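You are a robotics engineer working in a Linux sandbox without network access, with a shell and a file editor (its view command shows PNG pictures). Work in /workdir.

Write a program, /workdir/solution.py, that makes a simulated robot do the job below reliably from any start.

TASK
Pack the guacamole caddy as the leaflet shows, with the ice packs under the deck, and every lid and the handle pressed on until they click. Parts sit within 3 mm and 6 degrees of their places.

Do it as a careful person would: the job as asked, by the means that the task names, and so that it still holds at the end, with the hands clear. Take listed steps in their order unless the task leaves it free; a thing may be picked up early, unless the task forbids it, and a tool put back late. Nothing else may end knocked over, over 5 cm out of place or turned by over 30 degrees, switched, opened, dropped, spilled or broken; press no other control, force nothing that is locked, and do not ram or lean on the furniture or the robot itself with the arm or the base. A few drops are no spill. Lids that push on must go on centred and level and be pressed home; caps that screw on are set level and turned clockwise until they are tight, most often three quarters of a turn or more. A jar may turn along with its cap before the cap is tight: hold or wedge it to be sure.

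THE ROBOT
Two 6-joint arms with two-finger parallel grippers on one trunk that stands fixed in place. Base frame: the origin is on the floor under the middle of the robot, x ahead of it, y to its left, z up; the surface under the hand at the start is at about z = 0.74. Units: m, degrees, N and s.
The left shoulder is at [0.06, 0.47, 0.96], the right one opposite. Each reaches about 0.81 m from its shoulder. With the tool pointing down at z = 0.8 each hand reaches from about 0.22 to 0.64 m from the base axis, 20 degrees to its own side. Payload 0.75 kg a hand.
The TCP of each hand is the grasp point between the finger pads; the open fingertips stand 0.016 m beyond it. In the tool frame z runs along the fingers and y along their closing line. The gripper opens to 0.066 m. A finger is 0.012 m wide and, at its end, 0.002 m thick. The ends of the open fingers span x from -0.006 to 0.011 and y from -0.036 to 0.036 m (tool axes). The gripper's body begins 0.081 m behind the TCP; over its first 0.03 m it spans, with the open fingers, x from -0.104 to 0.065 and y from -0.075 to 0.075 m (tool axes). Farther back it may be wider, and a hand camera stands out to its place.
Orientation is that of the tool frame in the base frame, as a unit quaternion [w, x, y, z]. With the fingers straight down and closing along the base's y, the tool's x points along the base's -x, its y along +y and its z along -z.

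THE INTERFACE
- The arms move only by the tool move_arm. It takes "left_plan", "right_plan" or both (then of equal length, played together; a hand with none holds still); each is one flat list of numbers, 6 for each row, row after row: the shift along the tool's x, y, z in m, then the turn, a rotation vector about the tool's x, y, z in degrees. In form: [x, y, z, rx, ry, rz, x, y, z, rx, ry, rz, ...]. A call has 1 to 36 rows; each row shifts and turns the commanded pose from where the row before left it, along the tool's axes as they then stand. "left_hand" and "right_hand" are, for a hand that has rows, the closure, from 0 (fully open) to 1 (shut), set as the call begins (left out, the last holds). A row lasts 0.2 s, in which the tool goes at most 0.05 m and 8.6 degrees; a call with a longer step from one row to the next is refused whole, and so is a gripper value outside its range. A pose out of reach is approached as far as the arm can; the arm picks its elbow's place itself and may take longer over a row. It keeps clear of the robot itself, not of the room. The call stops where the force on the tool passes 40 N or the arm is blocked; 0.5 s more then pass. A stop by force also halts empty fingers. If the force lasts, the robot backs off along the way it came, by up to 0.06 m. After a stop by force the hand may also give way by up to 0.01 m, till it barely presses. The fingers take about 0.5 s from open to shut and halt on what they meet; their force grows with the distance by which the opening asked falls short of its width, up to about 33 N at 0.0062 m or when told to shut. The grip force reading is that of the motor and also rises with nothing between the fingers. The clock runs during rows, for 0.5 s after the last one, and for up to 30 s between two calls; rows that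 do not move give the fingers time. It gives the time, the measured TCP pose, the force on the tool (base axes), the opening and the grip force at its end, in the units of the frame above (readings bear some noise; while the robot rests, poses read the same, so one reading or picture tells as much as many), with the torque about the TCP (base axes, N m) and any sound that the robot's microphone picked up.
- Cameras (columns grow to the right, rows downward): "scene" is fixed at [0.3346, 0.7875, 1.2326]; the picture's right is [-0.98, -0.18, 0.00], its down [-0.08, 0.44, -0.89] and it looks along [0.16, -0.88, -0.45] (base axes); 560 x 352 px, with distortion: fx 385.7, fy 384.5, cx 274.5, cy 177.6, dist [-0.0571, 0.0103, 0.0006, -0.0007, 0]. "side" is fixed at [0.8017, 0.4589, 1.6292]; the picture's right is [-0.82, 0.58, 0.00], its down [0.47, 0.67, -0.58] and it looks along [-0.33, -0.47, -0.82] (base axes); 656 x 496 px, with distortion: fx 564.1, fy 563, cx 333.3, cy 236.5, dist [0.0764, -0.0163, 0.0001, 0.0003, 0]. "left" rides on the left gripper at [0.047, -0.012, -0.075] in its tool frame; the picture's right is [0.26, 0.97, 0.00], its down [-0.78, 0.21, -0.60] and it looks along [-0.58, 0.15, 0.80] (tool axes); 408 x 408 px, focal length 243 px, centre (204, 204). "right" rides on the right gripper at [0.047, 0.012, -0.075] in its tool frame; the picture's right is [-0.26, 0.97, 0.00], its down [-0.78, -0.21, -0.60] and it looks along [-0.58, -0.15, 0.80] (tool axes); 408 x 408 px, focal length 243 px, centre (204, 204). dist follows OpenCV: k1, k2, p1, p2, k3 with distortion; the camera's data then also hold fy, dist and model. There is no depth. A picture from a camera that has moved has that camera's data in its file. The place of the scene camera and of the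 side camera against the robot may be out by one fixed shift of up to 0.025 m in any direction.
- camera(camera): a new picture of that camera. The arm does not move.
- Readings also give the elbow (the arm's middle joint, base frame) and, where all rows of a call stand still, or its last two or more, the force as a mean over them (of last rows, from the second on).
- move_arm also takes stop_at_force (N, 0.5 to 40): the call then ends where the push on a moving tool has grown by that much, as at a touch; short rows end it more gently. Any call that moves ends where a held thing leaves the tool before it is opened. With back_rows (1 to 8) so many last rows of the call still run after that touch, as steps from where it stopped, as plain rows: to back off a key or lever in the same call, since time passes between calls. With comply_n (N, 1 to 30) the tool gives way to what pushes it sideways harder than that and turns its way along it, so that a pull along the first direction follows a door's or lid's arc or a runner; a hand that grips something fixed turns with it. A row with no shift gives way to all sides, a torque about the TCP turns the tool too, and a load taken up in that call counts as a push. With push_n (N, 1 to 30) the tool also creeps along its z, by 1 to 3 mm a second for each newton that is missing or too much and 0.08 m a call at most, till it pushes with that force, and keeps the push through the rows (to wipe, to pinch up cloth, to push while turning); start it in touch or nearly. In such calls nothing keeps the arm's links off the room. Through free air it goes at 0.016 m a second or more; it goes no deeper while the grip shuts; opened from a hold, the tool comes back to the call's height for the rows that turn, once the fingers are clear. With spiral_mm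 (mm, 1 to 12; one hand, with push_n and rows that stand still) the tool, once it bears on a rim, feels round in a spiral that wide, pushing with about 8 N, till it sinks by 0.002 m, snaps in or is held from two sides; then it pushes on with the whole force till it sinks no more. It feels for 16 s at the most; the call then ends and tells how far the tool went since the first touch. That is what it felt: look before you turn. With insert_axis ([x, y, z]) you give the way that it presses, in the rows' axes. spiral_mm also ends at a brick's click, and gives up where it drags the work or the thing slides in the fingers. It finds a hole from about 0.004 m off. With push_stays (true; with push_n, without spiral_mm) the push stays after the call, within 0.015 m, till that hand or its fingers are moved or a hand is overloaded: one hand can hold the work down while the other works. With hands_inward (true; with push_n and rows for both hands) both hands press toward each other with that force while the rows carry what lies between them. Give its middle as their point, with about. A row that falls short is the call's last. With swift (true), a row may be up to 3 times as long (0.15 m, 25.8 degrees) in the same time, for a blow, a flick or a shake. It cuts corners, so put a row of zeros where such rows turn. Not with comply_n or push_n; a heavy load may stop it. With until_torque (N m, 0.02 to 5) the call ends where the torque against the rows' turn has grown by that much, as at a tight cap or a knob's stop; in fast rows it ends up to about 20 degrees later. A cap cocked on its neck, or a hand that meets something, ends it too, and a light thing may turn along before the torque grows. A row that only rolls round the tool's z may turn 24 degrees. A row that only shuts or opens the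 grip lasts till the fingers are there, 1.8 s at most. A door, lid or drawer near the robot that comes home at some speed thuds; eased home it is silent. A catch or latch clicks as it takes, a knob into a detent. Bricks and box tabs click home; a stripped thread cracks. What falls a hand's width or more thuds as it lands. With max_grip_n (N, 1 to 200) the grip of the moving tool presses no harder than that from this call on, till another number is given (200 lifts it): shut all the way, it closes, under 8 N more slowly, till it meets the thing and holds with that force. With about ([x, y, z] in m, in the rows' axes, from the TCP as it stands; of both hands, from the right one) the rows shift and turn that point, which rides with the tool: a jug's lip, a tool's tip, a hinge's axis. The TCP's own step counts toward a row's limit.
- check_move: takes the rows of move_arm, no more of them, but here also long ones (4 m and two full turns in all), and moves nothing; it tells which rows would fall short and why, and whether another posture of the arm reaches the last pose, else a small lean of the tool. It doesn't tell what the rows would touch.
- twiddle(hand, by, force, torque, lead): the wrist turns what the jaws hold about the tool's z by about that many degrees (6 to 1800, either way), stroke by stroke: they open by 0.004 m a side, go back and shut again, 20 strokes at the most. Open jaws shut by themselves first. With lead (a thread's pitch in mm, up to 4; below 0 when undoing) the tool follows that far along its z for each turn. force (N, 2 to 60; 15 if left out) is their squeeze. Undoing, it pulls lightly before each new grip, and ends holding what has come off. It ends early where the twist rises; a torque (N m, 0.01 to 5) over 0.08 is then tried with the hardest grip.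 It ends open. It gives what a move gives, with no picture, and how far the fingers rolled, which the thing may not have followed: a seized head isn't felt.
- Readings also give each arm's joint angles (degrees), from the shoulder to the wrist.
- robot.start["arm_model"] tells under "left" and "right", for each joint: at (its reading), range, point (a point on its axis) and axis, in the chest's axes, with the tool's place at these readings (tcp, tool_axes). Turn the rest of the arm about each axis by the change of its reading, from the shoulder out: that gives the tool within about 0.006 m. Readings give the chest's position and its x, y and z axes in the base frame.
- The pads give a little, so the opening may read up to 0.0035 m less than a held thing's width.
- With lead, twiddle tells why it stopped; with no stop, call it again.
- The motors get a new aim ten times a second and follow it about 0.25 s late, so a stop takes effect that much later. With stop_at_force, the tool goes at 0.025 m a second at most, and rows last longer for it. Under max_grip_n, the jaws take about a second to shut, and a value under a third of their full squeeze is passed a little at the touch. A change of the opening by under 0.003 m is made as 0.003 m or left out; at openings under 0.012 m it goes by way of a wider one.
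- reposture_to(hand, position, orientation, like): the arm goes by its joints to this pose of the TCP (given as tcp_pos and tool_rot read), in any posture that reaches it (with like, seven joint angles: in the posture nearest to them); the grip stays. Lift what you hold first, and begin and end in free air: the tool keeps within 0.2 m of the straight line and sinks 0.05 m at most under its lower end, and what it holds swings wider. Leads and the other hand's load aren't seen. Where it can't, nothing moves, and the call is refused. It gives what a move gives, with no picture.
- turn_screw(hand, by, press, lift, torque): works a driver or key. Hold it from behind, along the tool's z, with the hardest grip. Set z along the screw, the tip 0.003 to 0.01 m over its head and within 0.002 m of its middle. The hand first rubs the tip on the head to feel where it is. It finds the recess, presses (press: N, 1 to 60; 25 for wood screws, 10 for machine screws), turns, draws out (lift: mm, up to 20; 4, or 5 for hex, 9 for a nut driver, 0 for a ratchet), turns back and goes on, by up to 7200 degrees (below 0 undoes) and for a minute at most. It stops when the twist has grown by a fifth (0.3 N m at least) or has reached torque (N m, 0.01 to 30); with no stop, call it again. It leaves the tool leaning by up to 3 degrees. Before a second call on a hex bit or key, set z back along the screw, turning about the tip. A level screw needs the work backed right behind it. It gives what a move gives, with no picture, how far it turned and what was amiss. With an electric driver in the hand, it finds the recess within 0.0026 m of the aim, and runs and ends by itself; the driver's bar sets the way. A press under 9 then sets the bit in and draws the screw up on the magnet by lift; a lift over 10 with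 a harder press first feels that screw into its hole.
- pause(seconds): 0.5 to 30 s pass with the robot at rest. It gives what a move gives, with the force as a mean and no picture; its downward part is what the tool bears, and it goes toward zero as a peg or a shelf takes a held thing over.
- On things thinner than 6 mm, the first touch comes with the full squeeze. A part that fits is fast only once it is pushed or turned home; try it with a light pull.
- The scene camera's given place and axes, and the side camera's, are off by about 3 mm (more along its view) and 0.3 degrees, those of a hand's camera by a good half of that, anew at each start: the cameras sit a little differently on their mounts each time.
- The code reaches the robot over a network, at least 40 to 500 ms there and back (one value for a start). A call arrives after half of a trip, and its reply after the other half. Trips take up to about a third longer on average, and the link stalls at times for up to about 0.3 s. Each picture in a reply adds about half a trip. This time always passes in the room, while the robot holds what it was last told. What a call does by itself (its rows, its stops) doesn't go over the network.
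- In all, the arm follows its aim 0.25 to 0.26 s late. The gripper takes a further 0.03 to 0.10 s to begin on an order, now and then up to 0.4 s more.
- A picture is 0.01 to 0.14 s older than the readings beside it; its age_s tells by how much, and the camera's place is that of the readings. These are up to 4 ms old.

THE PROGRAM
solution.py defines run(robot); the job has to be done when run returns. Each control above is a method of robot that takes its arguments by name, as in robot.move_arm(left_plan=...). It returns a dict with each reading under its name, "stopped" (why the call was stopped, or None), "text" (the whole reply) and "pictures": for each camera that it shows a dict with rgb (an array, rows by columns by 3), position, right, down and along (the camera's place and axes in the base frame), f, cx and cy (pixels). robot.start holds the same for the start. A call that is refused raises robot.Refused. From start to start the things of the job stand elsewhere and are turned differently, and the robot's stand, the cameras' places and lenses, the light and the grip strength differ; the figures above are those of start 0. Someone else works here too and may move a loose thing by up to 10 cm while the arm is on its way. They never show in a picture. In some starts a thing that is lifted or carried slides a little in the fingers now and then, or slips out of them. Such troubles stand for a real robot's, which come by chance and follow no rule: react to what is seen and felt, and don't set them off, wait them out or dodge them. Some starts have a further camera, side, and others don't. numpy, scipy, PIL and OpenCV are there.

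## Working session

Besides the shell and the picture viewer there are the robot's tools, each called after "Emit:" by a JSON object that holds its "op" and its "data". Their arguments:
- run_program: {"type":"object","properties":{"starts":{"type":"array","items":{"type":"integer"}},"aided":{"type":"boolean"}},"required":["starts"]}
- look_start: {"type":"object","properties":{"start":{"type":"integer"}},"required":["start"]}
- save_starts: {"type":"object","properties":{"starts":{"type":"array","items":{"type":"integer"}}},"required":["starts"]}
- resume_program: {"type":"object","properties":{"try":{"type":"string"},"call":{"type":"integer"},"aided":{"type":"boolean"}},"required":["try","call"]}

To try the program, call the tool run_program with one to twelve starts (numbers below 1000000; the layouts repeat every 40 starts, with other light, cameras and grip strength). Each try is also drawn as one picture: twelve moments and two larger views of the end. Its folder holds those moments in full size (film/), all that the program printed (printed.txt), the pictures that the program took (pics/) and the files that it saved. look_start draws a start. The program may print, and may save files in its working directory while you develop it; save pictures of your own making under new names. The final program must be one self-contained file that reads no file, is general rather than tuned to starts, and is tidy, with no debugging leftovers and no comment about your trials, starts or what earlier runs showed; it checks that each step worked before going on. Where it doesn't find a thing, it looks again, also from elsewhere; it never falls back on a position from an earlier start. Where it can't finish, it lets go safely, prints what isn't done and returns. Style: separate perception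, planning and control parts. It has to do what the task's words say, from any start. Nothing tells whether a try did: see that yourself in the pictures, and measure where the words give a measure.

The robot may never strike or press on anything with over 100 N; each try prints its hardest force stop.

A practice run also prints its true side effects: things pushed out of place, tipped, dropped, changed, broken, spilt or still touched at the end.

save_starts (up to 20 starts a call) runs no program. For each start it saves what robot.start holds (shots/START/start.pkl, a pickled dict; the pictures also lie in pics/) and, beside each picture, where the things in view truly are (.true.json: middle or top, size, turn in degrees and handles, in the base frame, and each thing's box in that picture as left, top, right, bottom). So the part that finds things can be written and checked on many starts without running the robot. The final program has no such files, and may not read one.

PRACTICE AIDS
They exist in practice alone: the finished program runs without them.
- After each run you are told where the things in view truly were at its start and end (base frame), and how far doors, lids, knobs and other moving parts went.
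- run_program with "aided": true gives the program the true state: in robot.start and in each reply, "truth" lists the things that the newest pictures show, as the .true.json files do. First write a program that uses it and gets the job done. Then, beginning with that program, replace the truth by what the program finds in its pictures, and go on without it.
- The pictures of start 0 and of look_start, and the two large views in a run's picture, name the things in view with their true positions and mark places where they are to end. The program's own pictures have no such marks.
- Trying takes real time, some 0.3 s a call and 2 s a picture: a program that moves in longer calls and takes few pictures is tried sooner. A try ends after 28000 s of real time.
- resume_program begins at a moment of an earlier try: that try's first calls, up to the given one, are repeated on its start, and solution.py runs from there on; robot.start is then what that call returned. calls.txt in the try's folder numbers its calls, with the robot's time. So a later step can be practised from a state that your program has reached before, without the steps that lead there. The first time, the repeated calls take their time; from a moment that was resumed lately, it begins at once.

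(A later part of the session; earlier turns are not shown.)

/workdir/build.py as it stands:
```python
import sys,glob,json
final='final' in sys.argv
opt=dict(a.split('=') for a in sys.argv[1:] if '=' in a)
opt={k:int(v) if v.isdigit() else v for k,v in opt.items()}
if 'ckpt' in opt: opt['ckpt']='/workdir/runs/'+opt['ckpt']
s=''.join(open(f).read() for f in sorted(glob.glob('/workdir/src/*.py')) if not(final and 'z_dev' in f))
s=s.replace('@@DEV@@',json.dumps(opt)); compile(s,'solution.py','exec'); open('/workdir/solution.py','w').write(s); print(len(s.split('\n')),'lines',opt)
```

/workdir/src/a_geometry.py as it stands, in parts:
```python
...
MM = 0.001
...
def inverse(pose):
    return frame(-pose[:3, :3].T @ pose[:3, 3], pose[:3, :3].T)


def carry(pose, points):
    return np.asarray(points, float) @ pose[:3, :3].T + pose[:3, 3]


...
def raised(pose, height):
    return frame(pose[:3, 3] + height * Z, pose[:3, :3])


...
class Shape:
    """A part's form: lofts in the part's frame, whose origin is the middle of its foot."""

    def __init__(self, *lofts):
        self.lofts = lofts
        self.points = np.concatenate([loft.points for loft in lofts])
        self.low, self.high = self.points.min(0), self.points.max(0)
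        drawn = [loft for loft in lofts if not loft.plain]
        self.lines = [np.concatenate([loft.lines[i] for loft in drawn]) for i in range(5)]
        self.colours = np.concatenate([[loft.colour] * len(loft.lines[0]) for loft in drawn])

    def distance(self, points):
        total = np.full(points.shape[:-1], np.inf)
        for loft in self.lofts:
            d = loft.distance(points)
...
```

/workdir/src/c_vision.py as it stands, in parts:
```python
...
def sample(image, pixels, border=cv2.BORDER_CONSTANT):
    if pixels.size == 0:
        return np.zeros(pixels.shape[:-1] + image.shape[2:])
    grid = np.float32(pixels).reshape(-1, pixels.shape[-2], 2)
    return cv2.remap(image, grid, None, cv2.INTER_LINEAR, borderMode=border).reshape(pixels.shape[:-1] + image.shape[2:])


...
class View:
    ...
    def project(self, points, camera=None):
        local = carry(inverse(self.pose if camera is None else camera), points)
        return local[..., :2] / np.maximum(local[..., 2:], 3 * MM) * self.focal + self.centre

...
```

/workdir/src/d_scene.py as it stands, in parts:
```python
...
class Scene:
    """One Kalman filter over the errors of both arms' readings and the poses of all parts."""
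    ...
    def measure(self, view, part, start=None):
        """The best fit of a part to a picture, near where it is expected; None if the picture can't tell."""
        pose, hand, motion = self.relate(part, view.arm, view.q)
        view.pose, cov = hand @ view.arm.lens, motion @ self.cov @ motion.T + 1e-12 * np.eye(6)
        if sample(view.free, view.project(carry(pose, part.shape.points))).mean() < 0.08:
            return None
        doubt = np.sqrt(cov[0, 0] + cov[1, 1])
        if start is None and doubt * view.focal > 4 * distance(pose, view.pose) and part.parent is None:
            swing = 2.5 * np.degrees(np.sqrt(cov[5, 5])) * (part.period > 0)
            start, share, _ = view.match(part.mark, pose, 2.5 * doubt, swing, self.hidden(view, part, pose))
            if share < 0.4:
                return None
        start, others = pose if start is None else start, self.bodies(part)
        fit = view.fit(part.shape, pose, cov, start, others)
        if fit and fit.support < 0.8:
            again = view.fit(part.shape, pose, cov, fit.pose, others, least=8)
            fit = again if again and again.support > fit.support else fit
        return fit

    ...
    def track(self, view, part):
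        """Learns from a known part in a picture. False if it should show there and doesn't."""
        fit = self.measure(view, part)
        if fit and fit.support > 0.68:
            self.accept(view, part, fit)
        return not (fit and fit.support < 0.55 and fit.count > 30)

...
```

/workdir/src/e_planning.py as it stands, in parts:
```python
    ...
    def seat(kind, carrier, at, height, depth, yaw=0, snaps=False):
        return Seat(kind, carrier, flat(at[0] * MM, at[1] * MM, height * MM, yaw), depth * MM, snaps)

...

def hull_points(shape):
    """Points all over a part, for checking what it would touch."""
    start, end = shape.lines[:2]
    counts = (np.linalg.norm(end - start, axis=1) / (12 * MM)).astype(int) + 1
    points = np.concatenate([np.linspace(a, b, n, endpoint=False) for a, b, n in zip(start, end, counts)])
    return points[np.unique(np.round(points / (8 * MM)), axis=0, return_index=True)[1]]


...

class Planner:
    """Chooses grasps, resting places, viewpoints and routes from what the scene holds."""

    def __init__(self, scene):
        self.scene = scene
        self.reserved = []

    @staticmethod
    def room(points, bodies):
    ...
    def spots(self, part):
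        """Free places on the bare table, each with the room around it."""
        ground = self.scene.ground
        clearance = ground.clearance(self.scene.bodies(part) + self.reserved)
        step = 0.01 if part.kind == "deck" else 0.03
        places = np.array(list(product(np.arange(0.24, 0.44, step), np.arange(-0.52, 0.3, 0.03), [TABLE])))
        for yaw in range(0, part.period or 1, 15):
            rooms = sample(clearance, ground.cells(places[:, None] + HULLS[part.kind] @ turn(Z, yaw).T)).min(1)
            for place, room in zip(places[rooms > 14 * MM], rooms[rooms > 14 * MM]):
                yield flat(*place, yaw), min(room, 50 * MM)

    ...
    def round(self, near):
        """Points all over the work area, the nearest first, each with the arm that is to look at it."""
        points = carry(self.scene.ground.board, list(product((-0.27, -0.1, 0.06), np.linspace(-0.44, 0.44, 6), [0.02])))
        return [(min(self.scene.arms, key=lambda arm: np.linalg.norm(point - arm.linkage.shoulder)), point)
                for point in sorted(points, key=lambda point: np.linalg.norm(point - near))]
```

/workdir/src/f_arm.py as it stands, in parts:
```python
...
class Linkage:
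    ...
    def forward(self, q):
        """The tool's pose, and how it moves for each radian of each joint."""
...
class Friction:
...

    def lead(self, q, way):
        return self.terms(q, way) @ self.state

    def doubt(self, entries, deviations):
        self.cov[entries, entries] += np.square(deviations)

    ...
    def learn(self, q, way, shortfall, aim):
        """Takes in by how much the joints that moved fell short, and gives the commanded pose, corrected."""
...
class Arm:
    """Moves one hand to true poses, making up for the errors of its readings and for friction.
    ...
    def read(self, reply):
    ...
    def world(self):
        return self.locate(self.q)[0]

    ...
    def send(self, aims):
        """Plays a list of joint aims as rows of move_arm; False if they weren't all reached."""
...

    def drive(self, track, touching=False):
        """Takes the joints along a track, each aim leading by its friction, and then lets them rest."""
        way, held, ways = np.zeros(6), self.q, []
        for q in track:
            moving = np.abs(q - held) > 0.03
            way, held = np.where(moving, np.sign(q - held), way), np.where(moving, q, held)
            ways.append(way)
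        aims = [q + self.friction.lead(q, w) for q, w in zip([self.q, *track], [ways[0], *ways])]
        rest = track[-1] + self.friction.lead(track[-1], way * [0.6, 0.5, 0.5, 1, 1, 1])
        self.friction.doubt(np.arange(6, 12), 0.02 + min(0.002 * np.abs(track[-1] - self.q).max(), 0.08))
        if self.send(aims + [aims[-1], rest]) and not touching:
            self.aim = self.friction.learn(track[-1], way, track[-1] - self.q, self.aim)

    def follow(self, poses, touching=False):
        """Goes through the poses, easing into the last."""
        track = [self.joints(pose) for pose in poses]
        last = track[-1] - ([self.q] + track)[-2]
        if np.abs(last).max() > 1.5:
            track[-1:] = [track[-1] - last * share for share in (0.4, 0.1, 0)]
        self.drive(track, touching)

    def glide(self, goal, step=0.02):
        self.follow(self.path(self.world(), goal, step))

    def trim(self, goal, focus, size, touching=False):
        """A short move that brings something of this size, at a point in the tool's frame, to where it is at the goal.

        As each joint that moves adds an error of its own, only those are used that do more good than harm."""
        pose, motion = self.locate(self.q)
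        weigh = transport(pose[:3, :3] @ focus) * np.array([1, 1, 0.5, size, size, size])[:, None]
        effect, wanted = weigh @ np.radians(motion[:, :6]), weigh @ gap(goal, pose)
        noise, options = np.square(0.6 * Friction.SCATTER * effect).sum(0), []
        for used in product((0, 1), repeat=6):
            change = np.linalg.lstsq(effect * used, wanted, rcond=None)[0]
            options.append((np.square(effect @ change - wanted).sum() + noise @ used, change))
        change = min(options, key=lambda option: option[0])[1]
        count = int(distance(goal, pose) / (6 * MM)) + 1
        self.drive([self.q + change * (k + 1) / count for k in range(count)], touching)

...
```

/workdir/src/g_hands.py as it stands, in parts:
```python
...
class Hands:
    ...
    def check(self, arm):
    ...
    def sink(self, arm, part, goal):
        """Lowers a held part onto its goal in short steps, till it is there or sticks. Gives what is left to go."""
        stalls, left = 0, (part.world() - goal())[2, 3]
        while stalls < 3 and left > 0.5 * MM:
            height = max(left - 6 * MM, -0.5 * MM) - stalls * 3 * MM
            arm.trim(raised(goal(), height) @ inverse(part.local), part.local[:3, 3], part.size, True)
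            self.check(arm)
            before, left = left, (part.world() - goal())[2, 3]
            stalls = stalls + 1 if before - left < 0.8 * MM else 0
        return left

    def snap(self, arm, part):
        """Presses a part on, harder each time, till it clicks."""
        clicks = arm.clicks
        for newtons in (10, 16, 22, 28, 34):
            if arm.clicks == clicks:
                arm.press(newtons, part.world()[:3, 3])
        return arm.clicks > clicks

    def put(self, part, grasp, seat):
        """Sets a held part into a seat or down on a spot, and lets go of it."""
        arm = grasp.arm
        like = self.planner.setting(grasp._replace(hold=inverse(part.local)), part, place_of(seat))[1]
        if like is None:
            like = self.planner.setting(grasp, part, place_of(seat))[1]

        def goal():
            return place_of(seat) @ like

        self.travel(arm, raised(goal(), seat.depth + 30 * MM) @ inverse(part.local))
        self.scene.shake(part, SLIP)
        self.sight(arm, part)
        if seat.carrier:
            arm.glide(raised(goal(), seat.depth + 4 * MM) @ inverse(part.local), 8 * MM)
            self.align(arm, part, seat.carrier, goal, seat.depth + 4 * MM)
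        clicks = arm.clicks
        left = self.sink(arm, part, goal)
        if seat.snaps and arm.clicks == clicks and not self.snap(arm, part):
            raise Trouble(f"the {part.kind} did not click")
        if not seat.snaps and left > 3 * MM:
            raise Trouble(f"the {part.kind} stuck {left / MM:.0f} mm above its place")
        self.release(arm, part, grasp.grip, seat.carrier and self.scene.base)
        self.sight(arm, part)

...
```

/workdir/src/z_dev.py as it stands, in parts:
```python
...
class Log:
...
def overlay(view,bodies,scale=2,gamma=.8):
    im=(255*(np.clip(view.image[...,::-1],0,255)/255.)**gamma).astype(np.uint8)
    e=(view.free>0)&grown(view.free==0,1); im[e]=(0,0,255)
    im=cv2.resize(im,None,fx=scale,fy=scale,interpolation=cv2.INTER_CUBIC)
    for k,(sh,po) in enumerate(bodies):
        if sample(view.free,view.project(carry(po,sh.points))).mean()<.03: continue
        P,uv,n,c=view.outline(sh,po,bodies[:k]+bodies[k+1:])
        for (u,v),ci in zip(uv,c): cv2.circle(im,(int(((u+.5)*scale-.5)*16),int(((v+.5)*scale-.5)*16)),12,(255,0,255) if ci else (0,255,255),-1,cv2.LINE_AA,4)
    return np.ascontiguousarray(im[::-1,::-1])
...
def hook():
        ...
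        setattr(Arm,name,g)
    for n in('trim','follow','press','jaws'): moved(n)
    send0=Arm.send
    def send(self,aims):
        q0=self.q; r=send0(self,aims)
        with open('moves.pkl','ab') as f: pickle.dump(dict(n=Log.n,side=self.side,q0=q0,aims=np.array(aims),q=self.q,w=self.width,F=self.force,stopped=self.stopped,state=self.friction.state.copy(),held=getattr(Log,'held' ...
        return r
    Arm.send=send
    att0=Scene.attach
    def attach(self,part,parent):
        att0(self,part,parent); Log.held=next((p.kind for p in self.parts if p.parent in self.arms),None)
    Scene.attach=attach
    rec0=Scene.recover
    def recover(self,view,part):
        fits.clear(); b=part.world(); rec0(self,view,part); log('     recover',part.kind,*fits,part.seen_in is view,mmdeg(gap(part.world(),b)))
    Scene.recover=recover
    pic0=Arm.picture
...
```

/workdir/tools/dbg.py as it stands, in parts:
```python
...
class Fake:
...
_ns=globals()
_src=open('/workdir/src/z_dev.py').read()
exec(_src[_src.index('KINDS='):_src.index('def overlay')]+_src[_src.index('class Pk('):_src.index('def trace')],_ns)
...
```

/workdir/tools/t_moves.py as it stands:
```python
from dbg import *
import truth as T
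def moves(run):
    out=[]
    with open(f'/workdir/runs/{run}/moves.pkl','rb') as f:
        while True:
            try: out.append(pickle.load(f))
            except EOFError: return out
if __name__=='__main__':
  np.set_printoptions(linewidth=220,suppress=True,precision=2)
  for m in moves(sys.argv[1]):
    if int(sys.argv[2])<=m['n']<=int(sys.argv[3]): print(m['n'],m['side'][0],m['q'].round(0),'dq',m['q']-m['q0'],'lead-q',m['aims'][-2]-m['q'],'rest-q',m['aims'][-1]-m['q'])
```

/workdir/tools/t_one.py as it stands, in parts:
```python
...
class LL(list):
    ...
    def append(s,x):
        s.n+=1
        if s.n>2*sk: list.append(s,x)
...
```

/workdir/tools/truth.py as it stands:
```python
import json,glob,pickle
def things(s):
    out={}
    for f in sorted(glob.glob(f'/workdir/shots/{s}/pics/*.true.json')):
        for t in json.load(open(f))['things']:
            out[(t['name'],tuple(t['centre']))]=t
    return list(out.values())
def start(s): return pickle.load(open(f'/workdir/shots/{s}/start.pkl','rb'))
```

View /workdir/view/a.png

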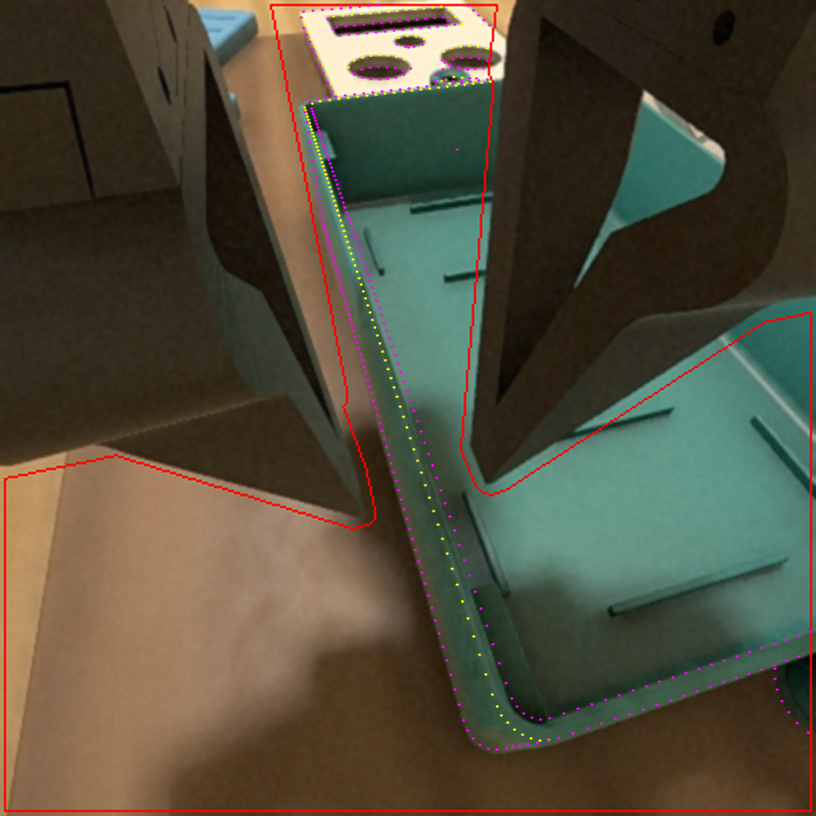

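```bash
cd /workdir/tools; cat > t_trim.py <<'E'
from t_moves import *
np.set_printoptions(linewidth=220,suppress=True,precision=2)
run=sys.argv[1]; st=T.start(int(run.split('start')[1])%40); A={s:Arm(Fake(st),s) for s in('left','right')}
for m in moves(run):
    if int(sys.argv[2])<=m['n']<=int(sys.argv[3]):
        a=m['aims']; 
        print(m['n'],m['q'].round(0)[[1,2,4]],'d-aim',a[-2]-a[0],'dq',m['q']-m['q0'],'lead-q',a[-2]-m['q'])
print(m['state'])
E
python t_trim.py 015_start0 29 35 | sed -E 's/ +/ /g';  python t_trim.py 015_start0 50 56 | sed -E 's/ +/ /g'
```

```text
30 [ 4. 138. 39.] d-aim [-0.73 0.6 1.01 1.51 -2.14 -2.52] dq [-0.73 0.7 0.44 1.52 -1.79 -2.67] lead-q [-0.3 -0.03 0.13 0.17 -0.11 -0.11]
31 [ 5. 138. 39.] d-aim [ 0. 1.23 0. -0. -0.28 0. ] dq [-0.07 1.24 -0.03 0.07 -0.3 -0.2 ] lead-q [-0.1 0.06 -0.63 0.04 0.26 0.06]
32 [ 6. 138. 36.] d-aim [ 0. 0.57 1.04 0.55 -2.33 -0.46] dq [-0.19 0.72 0.7 0.8 -2.31 -1.1 ] lead-q [ 0.02 -0.09 -0.1 -0.07 0.22 0.38]
33 [ 7. 138. 36.] d-aim [ 0.14 1.26 0. -0. -0.52 0.28] dq [-0. 1.29 -0.02 0. -0.31 0.1 ] lead-q [ 0.1 0.03 -0.64 0.1 0.04 0.15]
34 [ 8. 138. 35.] d-aim [ 0.28 1.24 0. -0. -1.26 0.2 ] dq [ 0.08 1.14 -0.04 0.09 -1.08 0. ] lead-q [ 0.16 0.16 -0.62 0.01 0.07 0.17]
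35 [ 9. 139. 33.] d-aim [ 0. 0.69 0.95 0.82 -2.38 -0.89] dq [-0.18 0.87 0.65 1.21 -2.31 -1.6 ] lead-q [ 0.01 -0.13 -0.14 -0.21 0.17 0.45]
[ 0. 0. 0. 0. 0. 0. 0.34 -0.75 -0.43 -0.07 -0.01 0.18 0.14 0.77 0.25 0.07 0.14 0.12 -0.78 0.67 0. ]
51 [ 11. 136. 36.] d-aim [ 0.26 1.21 0. -0.24 -0.22 0. ] dq [ 0.15 1.28 0.03 -0.32 -0.4 -0.25] lead-q [ 0.58 -0.22 -0.46 -0.12 0.21 0.36]
52 [ 12. 136. 35.] d-aim [ 0.16 1.21 0. 0. -1.01 0.39] dq [ 0.02 1.2 -0.06 0.11 -1.08 0.1 ] lead-q [ 0.6 -0.15 -0.37 -0.24 0.08 0.52]
53 [ 13. 136. 32.] d-aim [ 0.08 0.69 0.91 0. -2.31 0.16] dq [ 0.11 0.84 0.57 0. -2.33 0.3 ] lead-q [ 0.44 -0.3 0.16 -0.13 0.04 0.09]
54 [ 14. 136. 32.] d-aim [ 0. 1.23 0. -0.08 -0.55 0. ] dq [-0. 1.2 0. 0.2 -0.6 -0.6] lead-q [ 0.33 -0.13 -0.43 -0.48 0.07 0.71]
55 [ 15. 136. 31.] d-aim [ 0. 1.22 0. -0.26 -1.11 0.52] dq [-0.05 1. -0.09 -0.02 -1.19 0. ] lead-q [ 0.38 0.06 -0.33 -0.44 0.1 0.76]
56 [ 16. 136. 31.] d-aim [ 0. 0.46 0. -0.14 0. 0.39] dq [-0. 0.14 -0.26 -0.1 0.49 0. ] lead-q [ 0.33 0.15 -0.17 -0.24 -0.33 0.62]
[ 0. 0. 0. 0. 0. 0. 0.34 -0.75 -0.43 -0.07 -0.01 0.18 0.14 0.77 0.25 0.07 0.14 0.12 -0.78 0.67 0. ]
```

```bash
cd /workdir && python - <<'E'
p='src/a_geometry.py'; s=open(p).read()
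s=s.replace('''        self.colours = np.concatenate([[loft.colour] * len(loft.lines[0]) for loft in drawn])
''','''        self.colours = np.concatenate([[loft.colour] * len(loft.lines[0]) for loft in drawn])
        hull = np.concatenate([np.linspace(a, b, int(np.linalg.norm(b - a) / (12 * MM)) + 1, endpoint=False)
                               for a, b in zip(*self.lines[:2])])
        self.hull = hull[np.unique(np.round(hull / (8 * MM)), axis=0, return_index=True)[1]]
''')
s=s.replace('''    """A part's form: lofts in the part's frame, whose origin is the middle of its foot."""''','''    """A part's form: lofts in the part's frame, whose origin is the middle of its foot; hull is points all over it."""''')
open(p,'w').write(s)
p='src/e_planning.py'; s=open(p).read()
a=s.index('def hull_points'); b=s.index('class Planner')
s=s[:a]+s[b:]
s=s.replace('HULLS[part.kind]','part.shape.hull')
open(p,'w').write(s)
p='src/d_scene.py'; s=open(p).read()
s=s.replace("if sample(view.free, view.project(carry(pose, part.shape.points))).mean() < 0.08:","if sample(view.free, view.project(carry(pose, part.shape.hull))).mean() < 0.05:")
open(p,'w').write(s)
p='src/f_arm.py'; s=open(p).read()
s=s.replace('''    def lead(self, q, way):
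        return self.terms(q, way) @ self.state
''','''    def lead(self, q, way, push=0):
        """The lead for joints that move this way, with a push downward of so many newtons on top."""
        terms = self.terms(q, way)
        return terms @ self.state - push * terms[:, -1]
''')
a=s.index('    def drive(self'); b=s.index('    def follow(')
s=s[:a]+'''    def drive(self, track, touching=False, push=0):
        """Takes the joints along a track, each aim leading by its friction, and then lets them rest."""
        way, held, ways = np.zeros(6), self.q, []
        for q in track:
            moving = np.abs(q - held) > 0.03
            way, held = np.where(moving, np.sign(q - held), way), np.where(moving, q, held)
            ways.append(way)
        aims = [q + self.friction.lead(q, w, push) for q, w in zip([self.q, *track], [ways[0], *ways])]
        rest = track[-1] + self.friction.lead(track[-1], way * [0.6, 0.5, 0.5, 1, 1, 1])
        self.friction.doubt(np.arange(6, 12), 0.03 + min(0.002 * np.abs(track[-1] - self.q).max(), 0.1))
        if self.send(aims + [aims[-1], rest]):
            short = self.linkage.forward(self.q)[0][2, 3] - self.linkage.forward(track[-1])[0][2, 3]
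            if not (push or touching and short > 1.2 * MM):
                self.aim = self.friction.learn(track[-1], way, track[-1] - self.q, self.aim)

'''+s[b:]
s=s.replace("def trim(self, goal, focus, size, touching=False):","def trim(self, goal, focus, size, touching=False, push=0):").replace("for k in range(count)], touching)","for k in range(count)], touching, push)")
open(p,'w').write(s)
p='src/g_hands.py'; s=open(p).read()
a=s.index('        stalls, left = 0'); b=s.index('    def snap(')
s=s[:a]+'''        push, left = 0, (part.world() - goal())[2, 3]
        while push <= 6 and left > 0.5 * MM:
            aim = raised(goal(), max(left - 6 * MM, -MM)) @ inverse(part.local)
            arm.trim(aim, part.local[:3, 3], part.size, True, push)
            self.check(arm)
            before, left = left, (part.world() - goal())[2, 3]
            if before - left < MM:
                push += 3 if left > 2 * MM else np.inf
        return left

'''+s[b:]
s=s.replace('''        if seat.carrier:
            arm.glide(raised(goal(), seat.depth + 4 * MM) @ inverse(part.local), 8 * MM)
''','''        arm.glide(raised(goal(), seat.depth + 4 * MM) @ inverse(part.local), 8 * MM)
        if seat.carrier:
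''')
open(p,'w').write(s)
p='src/z_dev.py'; s=open(p).read()
s=s.replace("carry(po,sh.points))).mean()<.03","carry(po,sh.hull))).mean()<.03")
s=s.replace('''    att0=Scene.attach''','''    drive0=Arm.drive
    def drive(self,track,*a,**k):
        Log.target=track[-1]; drive0(self,track,*a,**k); Log.target=None
    Arm.drive=drive
    att0=Scene.attach''').replace("state=self.friction","target=getattr(Log,'target',None),state=self.friction")
open(p,'w').write(s)
E
python build.py ckpt=015_start0/ckpt061.pkl
```

```text
1754 lines {'ckpt': '/workdir/runs/015_start0/ckpt061.pkl'}
```

Emit:
{"op": "resume_program", "data": {"try": "015_start0", "call": 61, "aided": true}}

```text
start 0: the program ran to its end; ended at 131 s after 5 calls; force stops 0; side effects: none; picture: runs/016_start0/film.png
truly, at the start (base frame, m): blue ice pack middle [0.489, 0.295, 0.761], turned -26.0 degrees; blue ice pack middle [0.465, 0.118, 0.761], turned -20.0 degrees; white cup deck middle [0.65, 0.195, 0.765], turned -90.0 degrees; guacamole tub middle [0.459, -0.057, 0.777], turned 67.0 degrees; red tomato cup middle [0.63, -0.305, 0.777], turned -90.0 degrees; purple onion cup middle [0.712, -0.305, 0.777], turned -90.0 degrees; green cilantro cup middle [0.648, -0.418, 0.777], turned 2.0 degrees; yellow corn cup middle [0.712, -0.39, 0.777], turned -90.0 degrees; orange chili shaker middle [0.59, -0.455, 0.8], turned -90.0 degrees; green tub cover middle [0.472, -0.178, 0.764], turned 0.0 degrees; white cup lid middle [0.546, -0.305, 0.764], turned -90.0 degrees; white cup lid middle [0.546, -0.392, 0.764], turned -90.0 degrees; white cup lid middle [0.416, -0.299, 0.761], turned 38.0 degrees; white cup lid middle [0.414, -0.433, 0.761], turned -99.0 degrees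; carrying handle middle [0.59, -0.508, 0.825], turned 0.0 degrees; teal caddy base middle [0.62, -0.1, 0.78], turned -90.0 degrees
truly, at the end (base frame, m): blue ice pack middle [0.489, 0.295, 0.761], turned -26.0 degrees; blue ice pack middle [0.465, 0.118, 0.761], turned -20.0 degrees; white cup deck middle [0.65, 0.195, 0.765], turned -90.0 degrees; guacamole tub middle [0.265, -0.308, 0.765], turned 120.0 degrees; red tomato cup middle [0.63, -0.305, 0.777], turned -90.0 degrees; purple onion cup middle [0.712, -0.305, 0.777], turned -90.0 degrees; green cilantro cup middle [0.648, -0.418, 0.777], turned 2.0 degrees; yellow corn cup middle [0.712, -0.39, 0.777], turned -90.0 degrees; orange chili shaker middle [0.59, -0.455, 0.8], turned -90.0 degrees; green tub cover middle [0.327, -0.521, 0.752], turned -150.0 degrees; white cup lid middle [0.546, -0.305, 0.764], turned -90.0 degrees; white cup lid middle [0.546, -0.392, 0.764], turned -90.0 degrees; white cup lid middle [0.416, -0.299, 0.761], turned 38.0 degrees; white cup lid middle [0.414, -0.433, 0.761], turned -99.0 degrees; carrying handle middle [0.59, -0.508, 0.825], turned 0.0 degrees; long walnut board middle [0.59, -0.1, 0.758], turned -90.0 degrees
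#66 TROUBLE the base is not where it was
raw(base, grasp, berth)
    ~~~~~~~~~~~~~~~^^^^^^^^^^^^^^^^^^^^
  File "solution.py", line 1661, in g
    try: r=f(self,*a,**k)
           ~^^^^^^^^^^^^^
  File "solution.py", line 1490, in draw
    self.seize(base, grasp)
    ~~~~~~~~~~^^^^^^^^^^^^^
  File "solution.py", line 1403, in seize
    raise Trouble(f"the {part.kind} is not where it was")
<run_path>.Trouble: the base is not where it was

calls 66 pics 2 t 130.9 real 14 cpu 3
```

```bash
cd /workdir; ls; wc -l src/*.py tools/*
```

```text
build.py
exp
pics
runs
shots
solution.py
src
start0
tools
view
   191 src/a_geometry.py
    87 src/b_parts.py
   278 src/c_vision.py
   262 src/d_scene.py
   262 src/e_planning.py
   245 src/f_arm.py
   171 src/g_hands.py
   103 src/h_task.py
   154 src/z_dev.py
    32 tools/cal0.py
    37 tools/dbg.py
     7 tools/dev.py
    37 tools/explore_base.py
   116 tools/fit0.py
    67 tools/geo.py
     3 tools/lg.sh
    18 tools/mont.py
    25 tools/stats.py
    38 tools/stats2.py
    13 tools/stats3.py
     9 tools/sv.py
    31 tools/t_fric.py
    11 tools/t_lens.py
    11 tools/t_look.py
    13 tools/t_mask.py
    12 tools/t_moves.py
    19 tools/t_one.py
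    38 tools/t_plan.py
    43 tools/t_shape.py
    35 tools/t_survey.py
     8 tools/t_trim.py
    19 tools/t_zoom.py
     8 tools/truth.py
  2403 total
```

```bash
cd /workdir; cat src/a_geometry.py src/b_parts.py
```

```text
from collections import namedtuple
from itertools import product

import cv2
import numpy as np
from scipy.spatial import cKDTree
from scipy.spatial.transform import Rotation

MM = 0.001
X, Y, Z = np.eye(3)

# ======================================================================
# Geometry
# ======================================================================


def spin(vector):
    return cv2.Rodrigues(np.array(vector, float))[0]


def turn(axis, degrees):
    return spin(np.asarray(axis, float) * np.radians(degrees))


def rotvec(rot):
    return Rotation.from_matrix(rot).as_rotvec()


def frame(pos=(0, 0, 0), rot=None):
    pose = np.eye(4)
    pose[:3, 3] = pos
    if rot is not None:
        pose[:3, :3] = rot
    return pose


def flat(x, y, z, yaw=0.0):
    return frame((x, y, z), turn(Z, yaw))


def inverse(pose):
    return frame(-pose[:3, :3].T @ pose[:3, 3], pose[:3, :3].T)


def carry(pose, points):
    return np.asarray(points, float) @ pose[:3, :3].T + pose[:3, 3]


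def nudged(pose, step):
    """The pose shifted by step[:3] and turned about its own origin by step[3:], in outer axes."""
    return frame(pose[:3, 3] + step[:3], spin(step[3:]) @ pose[:3, :3])


def raised(pose, height):
    return frame(pose[:3, 3] + height * Z, pose[:3, :3])


def gap(pose, origin):
    """The step that nudges origin to pose."""
    return np.r_[pose[:3, 3] - origin[:3, 3], rotvec(pose[:3, :3] @ origin[:3, :3].T)]


def distance(pose, other):
    return np.linalg.norm(pose[:3, 3] - other[:3, 3])


def transport(offset):
    """Turns a small step of a body, given at its origin, into the step at this offset from it."""
    matrix = np.eye(6)
    matrix[:3, 3:] = np.cross(np.eye(3), offset).T
    return matrix


def pointing(pos, azimuth=0.0, pitch=0.0, lean=0.0):
    """A tool pose: fingers down, tipped forward by pitch and sideways by lean, the camera facing the azimuth."""
    return frame(pos, turn(Z, azimuth) @ turn(Y, 180 - pitch) @ turn(X, lean))


def yaw_of(pose):
    return np.degrees(np.arctan2(pose[1, 0] - pose[0, 1], pose[0, 0] + pose[1, 1]))


def tilt_of(pose):
    return np.degrees(np.arccos(np.clip(pose[2, 2], -1, 1)))


def wrap(degrees, period=360.0):
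    return (degrees + period / 2) % period - period / 2


def unit(vector):
    return vector / np.maximum(np.linalg.norm(vector, axis=-1, keepdims=True), 1e-12)


class Loft:
    """A body of rounded rectangles stacked along z; a ring is (z, half x, half y, corner radius) in mm.

    A hollow loft is cut out of the solid ones. Rings named in creases show as a line from both sides,
    those named in unseen are never used as edges."""

    def __init__(self, rings, colour, at=(0, 0, 0), rot=None, hollow=False, creases=(), unseen=(), plain=False):
        self.rings = np.array([r if len(r) == 4 else (r[0], r[1], r[1], r[1]) for r in rings], float) * MM
        self.pose = frame(np.array(at) * MM, rot)
        self.colour, self.hollow, self.plain = colour, hollow, plain
        z, a, b, r = (self.rings[:, i, None] for i in range(4))
        steps = 12 if r.max() > 12 * MM else 5
        angle = np.concatenate([np.linspace(0, 90, steps + 1) + 90 * k for k in range(4)])
        sign_x = np.repeat([1, -1, -1, 1], steps + 1)
        sign_y = np.repeat([1, 1, -1, -1], steps + 1)
        cos, sin = np.cos(np.radians(angle)), np.sin(np.radians(angle))
        grid = np.stack([sign_x * (a - r) + r * cos, sign_y * (b - r) + r * sin, z + 0 * cos], -1)
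        middle = np.radians((angle + np.r_[angle[1:], 360]) / 2)
        along = np.stack([-np.sin(middle), np.cos(middle), 0 * middle], -1)
        ahead = np.roll(grid, -1, 1)
        normals = unit(np.cross(along, np.diff(grid + ahead, axis=0))) * (-1 if hollow else 1)
        cap = np.broadcast_to(Z, along.shape)[None]
        normals = np.concatenate([-cap, normals, cap])
        crease = np.isin(np.arange(len(grid)), np.array(creases, int) % len(grid))
        shown = ~np.isin(np.arange(len(grid)), np.array(unseen, int) % len(grid))
        count = len(angle)
        sides = normals[1:-1]
        rows = [(grid[shown], ahead[shown], normals[:-1][shown], normals[1:][shown], np.repeat(crease[shown], count)),
                (grid[:-1], grid[1:], np.roll(sides, 1, 1), sides, np.zeros((len(grid) - 1) * count, bool))]
        start, end, left, right = (np.concatenate([row[i].reshape(-1, 3) for row in rows]) for i in range(4))
        keep = np.linalg.norm(end - start, axis=1) > 1e-6
        outward = self.pose[:3, :3].T
        self.lines = (carry(self.pose, start[keep]), carry(self.pose, end[keep]), left[keep] @ outward,
                      right[keep] @ outward, np.concatenate([row[4] for row in rows])[keep])
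        self.points = carry(self.pose, grid.reshape(-1, 3))

    def distance(self, points):
        """Roughly how far points lie outside; below zero within."""
        local = (points - self.pose[:3, 3]) @ self.pose[:3, :3]
        z = local[..., 2]
        levels = self.rings[:, 0] + np.arange(len(self.rings)) * 1e-9
        a, b, r = (np.interp(z, levels, self.rings[:, i]) for i in (1, 2, 3))
        qx, qy = np.abs(local[..., 0]) - a + r, np.abs(local[..., 1]) - b + r
        side = np.hypot(np.maximum(qx, 0), np.maximum(qy, 0)) + np.minimum(np.maximum(qx, qy), 0) - r
        end = np.maximum(levels[0] - z, z - levels[-1])
        if self.hollow:
            return np.maximum(side, end - 1 * MM)
        return np.hypot(np.maximum(side, 0), np.maximum(end, 0)) + np.minimum(np.maximum(side, end), 0)


class Shape:
    """A part's form: lofts in the part's frame, whose origin is the middle of its foot; hull is points all over it."""

    def __init__(self, *lofts):
        self.lofts = lofts
        self.points = np.concatenate([loft.points for loft in lofts])
        self.low, self.high = self.points.min(0), self.points.max(0)
        drawn = [loft for loft in lofts if not loft.plain]
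        self.lines = [np.concatenate([loft.lines[i] for loft in drawn]) for i in range(5)]
        self.colours = np.concatenate([[loft.colour] * len(loft.lines[0]) for loft in drawn])
        hull = np.concatenate([np.linspace(a, b, int(np.linalg.norm(b - a) / (12 * MM)) + 1, endpoint=False)
                               for a, b in zip(*self.lines[:2])])
        self.hull = hull[np.unique(np.round(hull / (8 * MM)), axis=0, return_index=True)[1]]

    def distance(self, points):
        total = np.full(points.shape[:-1], np.inf)
        for loft in self.lofts:
            d = loft.distance(points)
            total = np.maximum(total, -d) if loft.hollow else np.minimum(total, d)
        return total

    def room(self, points):
        """How far each point lies off the part; for points well clear of it, off its box."""
        room = np.linalg.norm(np.maximum(np.maximum(self.low - points, points - self.high), 0), axis=-1)
        near = room < 30 * MM
        if near.any():
            room[near] = self.distance(points[near])
        return room

    def blocks(self, eye, points):
        """Which of the points (in this part's frame) the part hides from the eye."""
        way = eye - points
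        length = np.linalg.norm(way, axis=1)
        way = way / length[:, None]
        safe = np.where(np.abs(way) < 1e-9, 1e-9, way)
        t0, t1 = (self.low - points) / safe, (self.high - points) / safe
        enter = np.maximum(np.minimum(t0, t1).max(1), 1 * MM)
        leave = np.minimum(np.maximum(t0, t1).min(1), length)
        hit = np.flatnonzero(leave > enter)
        hidden = np.zeros(len(points), bool)
        if len(hit):
            counts = np.ceil((leave - enter)[hit] / (1.5 * MM)).astype(int)
            ray = np.repeat(hit, counts)
            index = np.arange(counts.sum()) - np.repeat(np.cumsum(counts) - counts, counts)
            probes = points[ray] + way[ray] * (enter[ray] + (index + 0.5) * 1.5 * MM)[:, None]
            hidden[ray[self.distance(probes) < -0.25 * MM]] = True
        return hidden


# ======================================================================
# The kit, the leaflet's layout and the gripper
# ======================================================================

TABLE = 0.74
BOARD = TABLE + 12 * MM
WIDEST = 66 * MM
SIDES = (-1, 1)


def bevel(z, a, b, r, size, top=True):
    """Rings that round off a loft's top or bottom edge."""
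    way = 1 if top else -1
    rings = [(z - way * size * (1 - np.sin(t)), *(max(v - size * (1 - np.cos(t)), 0.2) for v in (a, b, r)))
             for t in np.radians([0, 30, 60, 90])]
    return rings[::way]


def block(a, b, bottom, top, colour, at=(0, 0), r=0.1, **options):
    return Loft([(bottom, a, b, r), (top, a, b, r)], colour, (*at, 0), **{"creases": (1,), **options})


def rod(r, bottom, top, colour, at=(0, 0), **options):
    return block(r, r, bottom, top, colour, at, r, **options)


def bar(r, start, end, colour, **options):
    way = np.subtract(end, start)
    rot = turn(X, np.degrees(np.arctan2(-way[1], way[2])))
    return Loft([(0, r), (np.linalg.norm(way), r)], colour, start, rot, **options)


def cup(colour):
    return Shape(Loft([(0, 20.5), (26, 22.5), (26.01, 25), (50, 25)], colour, creases=(3,), unseen=(1,)))


CUP_HOLES = {"red": (36, -16), "purple": (36, -88), "green": (-36, -16), "yellow": (-36, -88)}
SHAKER_HOLE, TUB_SLOT, ICE_POCKET, SOCKET = (0, 29), (0, 82), 78, 140
BEND = [(115 + 25 * np.cos(t), 110 + 25 * np.sin(t)) for t in np.radians([0, 30, 60, 90])]

SHAPES = {
    "board": Shape(block(165, 430, 0, 12, "brown", r=15)),
    "stand": Shape(block(160, 900, 500, 920, "black")),
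    "base": Shape(
        block(80, 131, 0, 57, "teal", r=8),
        block(77, 128, 4, 57, "teal", r=5, hollow=True, unseen=(0,)),
        *[rod(10.5, 25, 57, "teal", (0, s * SOCKET)) for s in SIDES],
        *[Loft([(28, 5.4), (54.5, 5.4), (57, 7.7)], "teal", (0, s * SOCKET, 0), hollow=True, creases=(1,), unseen=(0,))
          for s in SIDES],
        *[block(4.5, 14, 4, 44, "teal", (s * 72.5, t * 114), plain=True) for s in SIDES for t in SIDES]),
    "deck": Shape(
        block(76, 127, 0, 8, "white", r=6),
        *[rod(23.3, 0, 8, "white", at, hollow=True) for at in CUP_HOLES.values()],
        rod(12.6, 0, 8, "white", SHAKER_HOLE, hollow=True),
        block(55, 25, 0, 8, "white", TUB_SLOT, hollow=True)),
    "ice": Shape(Loft(bevel(0, 27.5, 55, 4.5, 4, top=False) + bevel(18, 27.5, 55, 4.5, 4), "blue")),
    "tub": Shape(Loft([(0, 23.5, 53.5, 4.5), (27, 23.5, 53.5, 4.5), (27.01, 27, 57, 6), (50, 27, 57, 6)], "cream",
                      creases=(3,), unseen=(1,))),
    "cover": Shape(Loft([(0, 30.5, 60.5, 7.5)] + bevel(10, 30.5, 60.5, 7.5, 3), "lime"),
                   Loft([(10, 6.5, 24, 2)] + bevel(24, 6.5, 24, 2, 1.5), "lime", unseen=(0,))),
    "lid": Shape(rod(28.5, 0, 9, "white"), rod(8, 9, 24, "white", unseen=(0,))),
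    "shaker": Shape(rod(11.6, 0, 80, "orange", unseen=(0,)),
                    Loft([(80, 11.6)] + bevel(96, 11.6, 11.6, 11.6, 4), "steel", unseen=(0,))),
    "handle": Shape(
        bar(11, (0, -54, 135), (0, 54, 135), "teal"),
        *[bar(5, (0, s * a[0], a[1]), (0, s * b[0], b[1]), "steel", unseen=(0, 1), plain=a in BEND[:3])
          for s in SIDES for a, b in zip([(SOCKET, 0), *BEND], [*BEND, (54, 135)])]),
    **{colour: cup(colour) for colour in CUP_HOLES},
}

KIT = ["base", "deck", "ice", "ice", "tub", "cover", *CUP_HOLES, "lid", "lid", "lid", "lid", "shaker", "handle"]
# The portion by whose colour a part is found, where that is not the whole of it.
MARKS = {"tub": Shape(block(25, 55, 44, 48, "avocado", r=4)), "shaker": Shape(rod(11.6, 10, 80, "orange")),
         "handle": Shape(SHAPES["handle"].lofts[0])}
# The turn after which a part looks the same; 0 for round ones.
PERIODS = {"deck": 360, "base": 180, "ice": 180, "tub": 180, "cover": 180, "handle": 180}

# Corners of a finger and of its carriage in the tool's frame, with y from the pad outward.
FINGER = np.array([(7.6, 0.7, 16), (7.6, 2.8, 16), (-2, 0.7, 16), (-2, 2.8, 16),
                   (25, 3, -48), (21.5, 27, -48), (-30, 9, -48), (-30, 29, -48)]) * MM
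CARRIAGE = np.array([(x, y, z) for x, y in ((27, 2), (27, 31), (-30, 8), (-30, 31)) for z in (-47, -75)]) * MM


def jaw(corners, opening, side):
    return (corners + opening / 2 * Y) * [1, side, 1]
```

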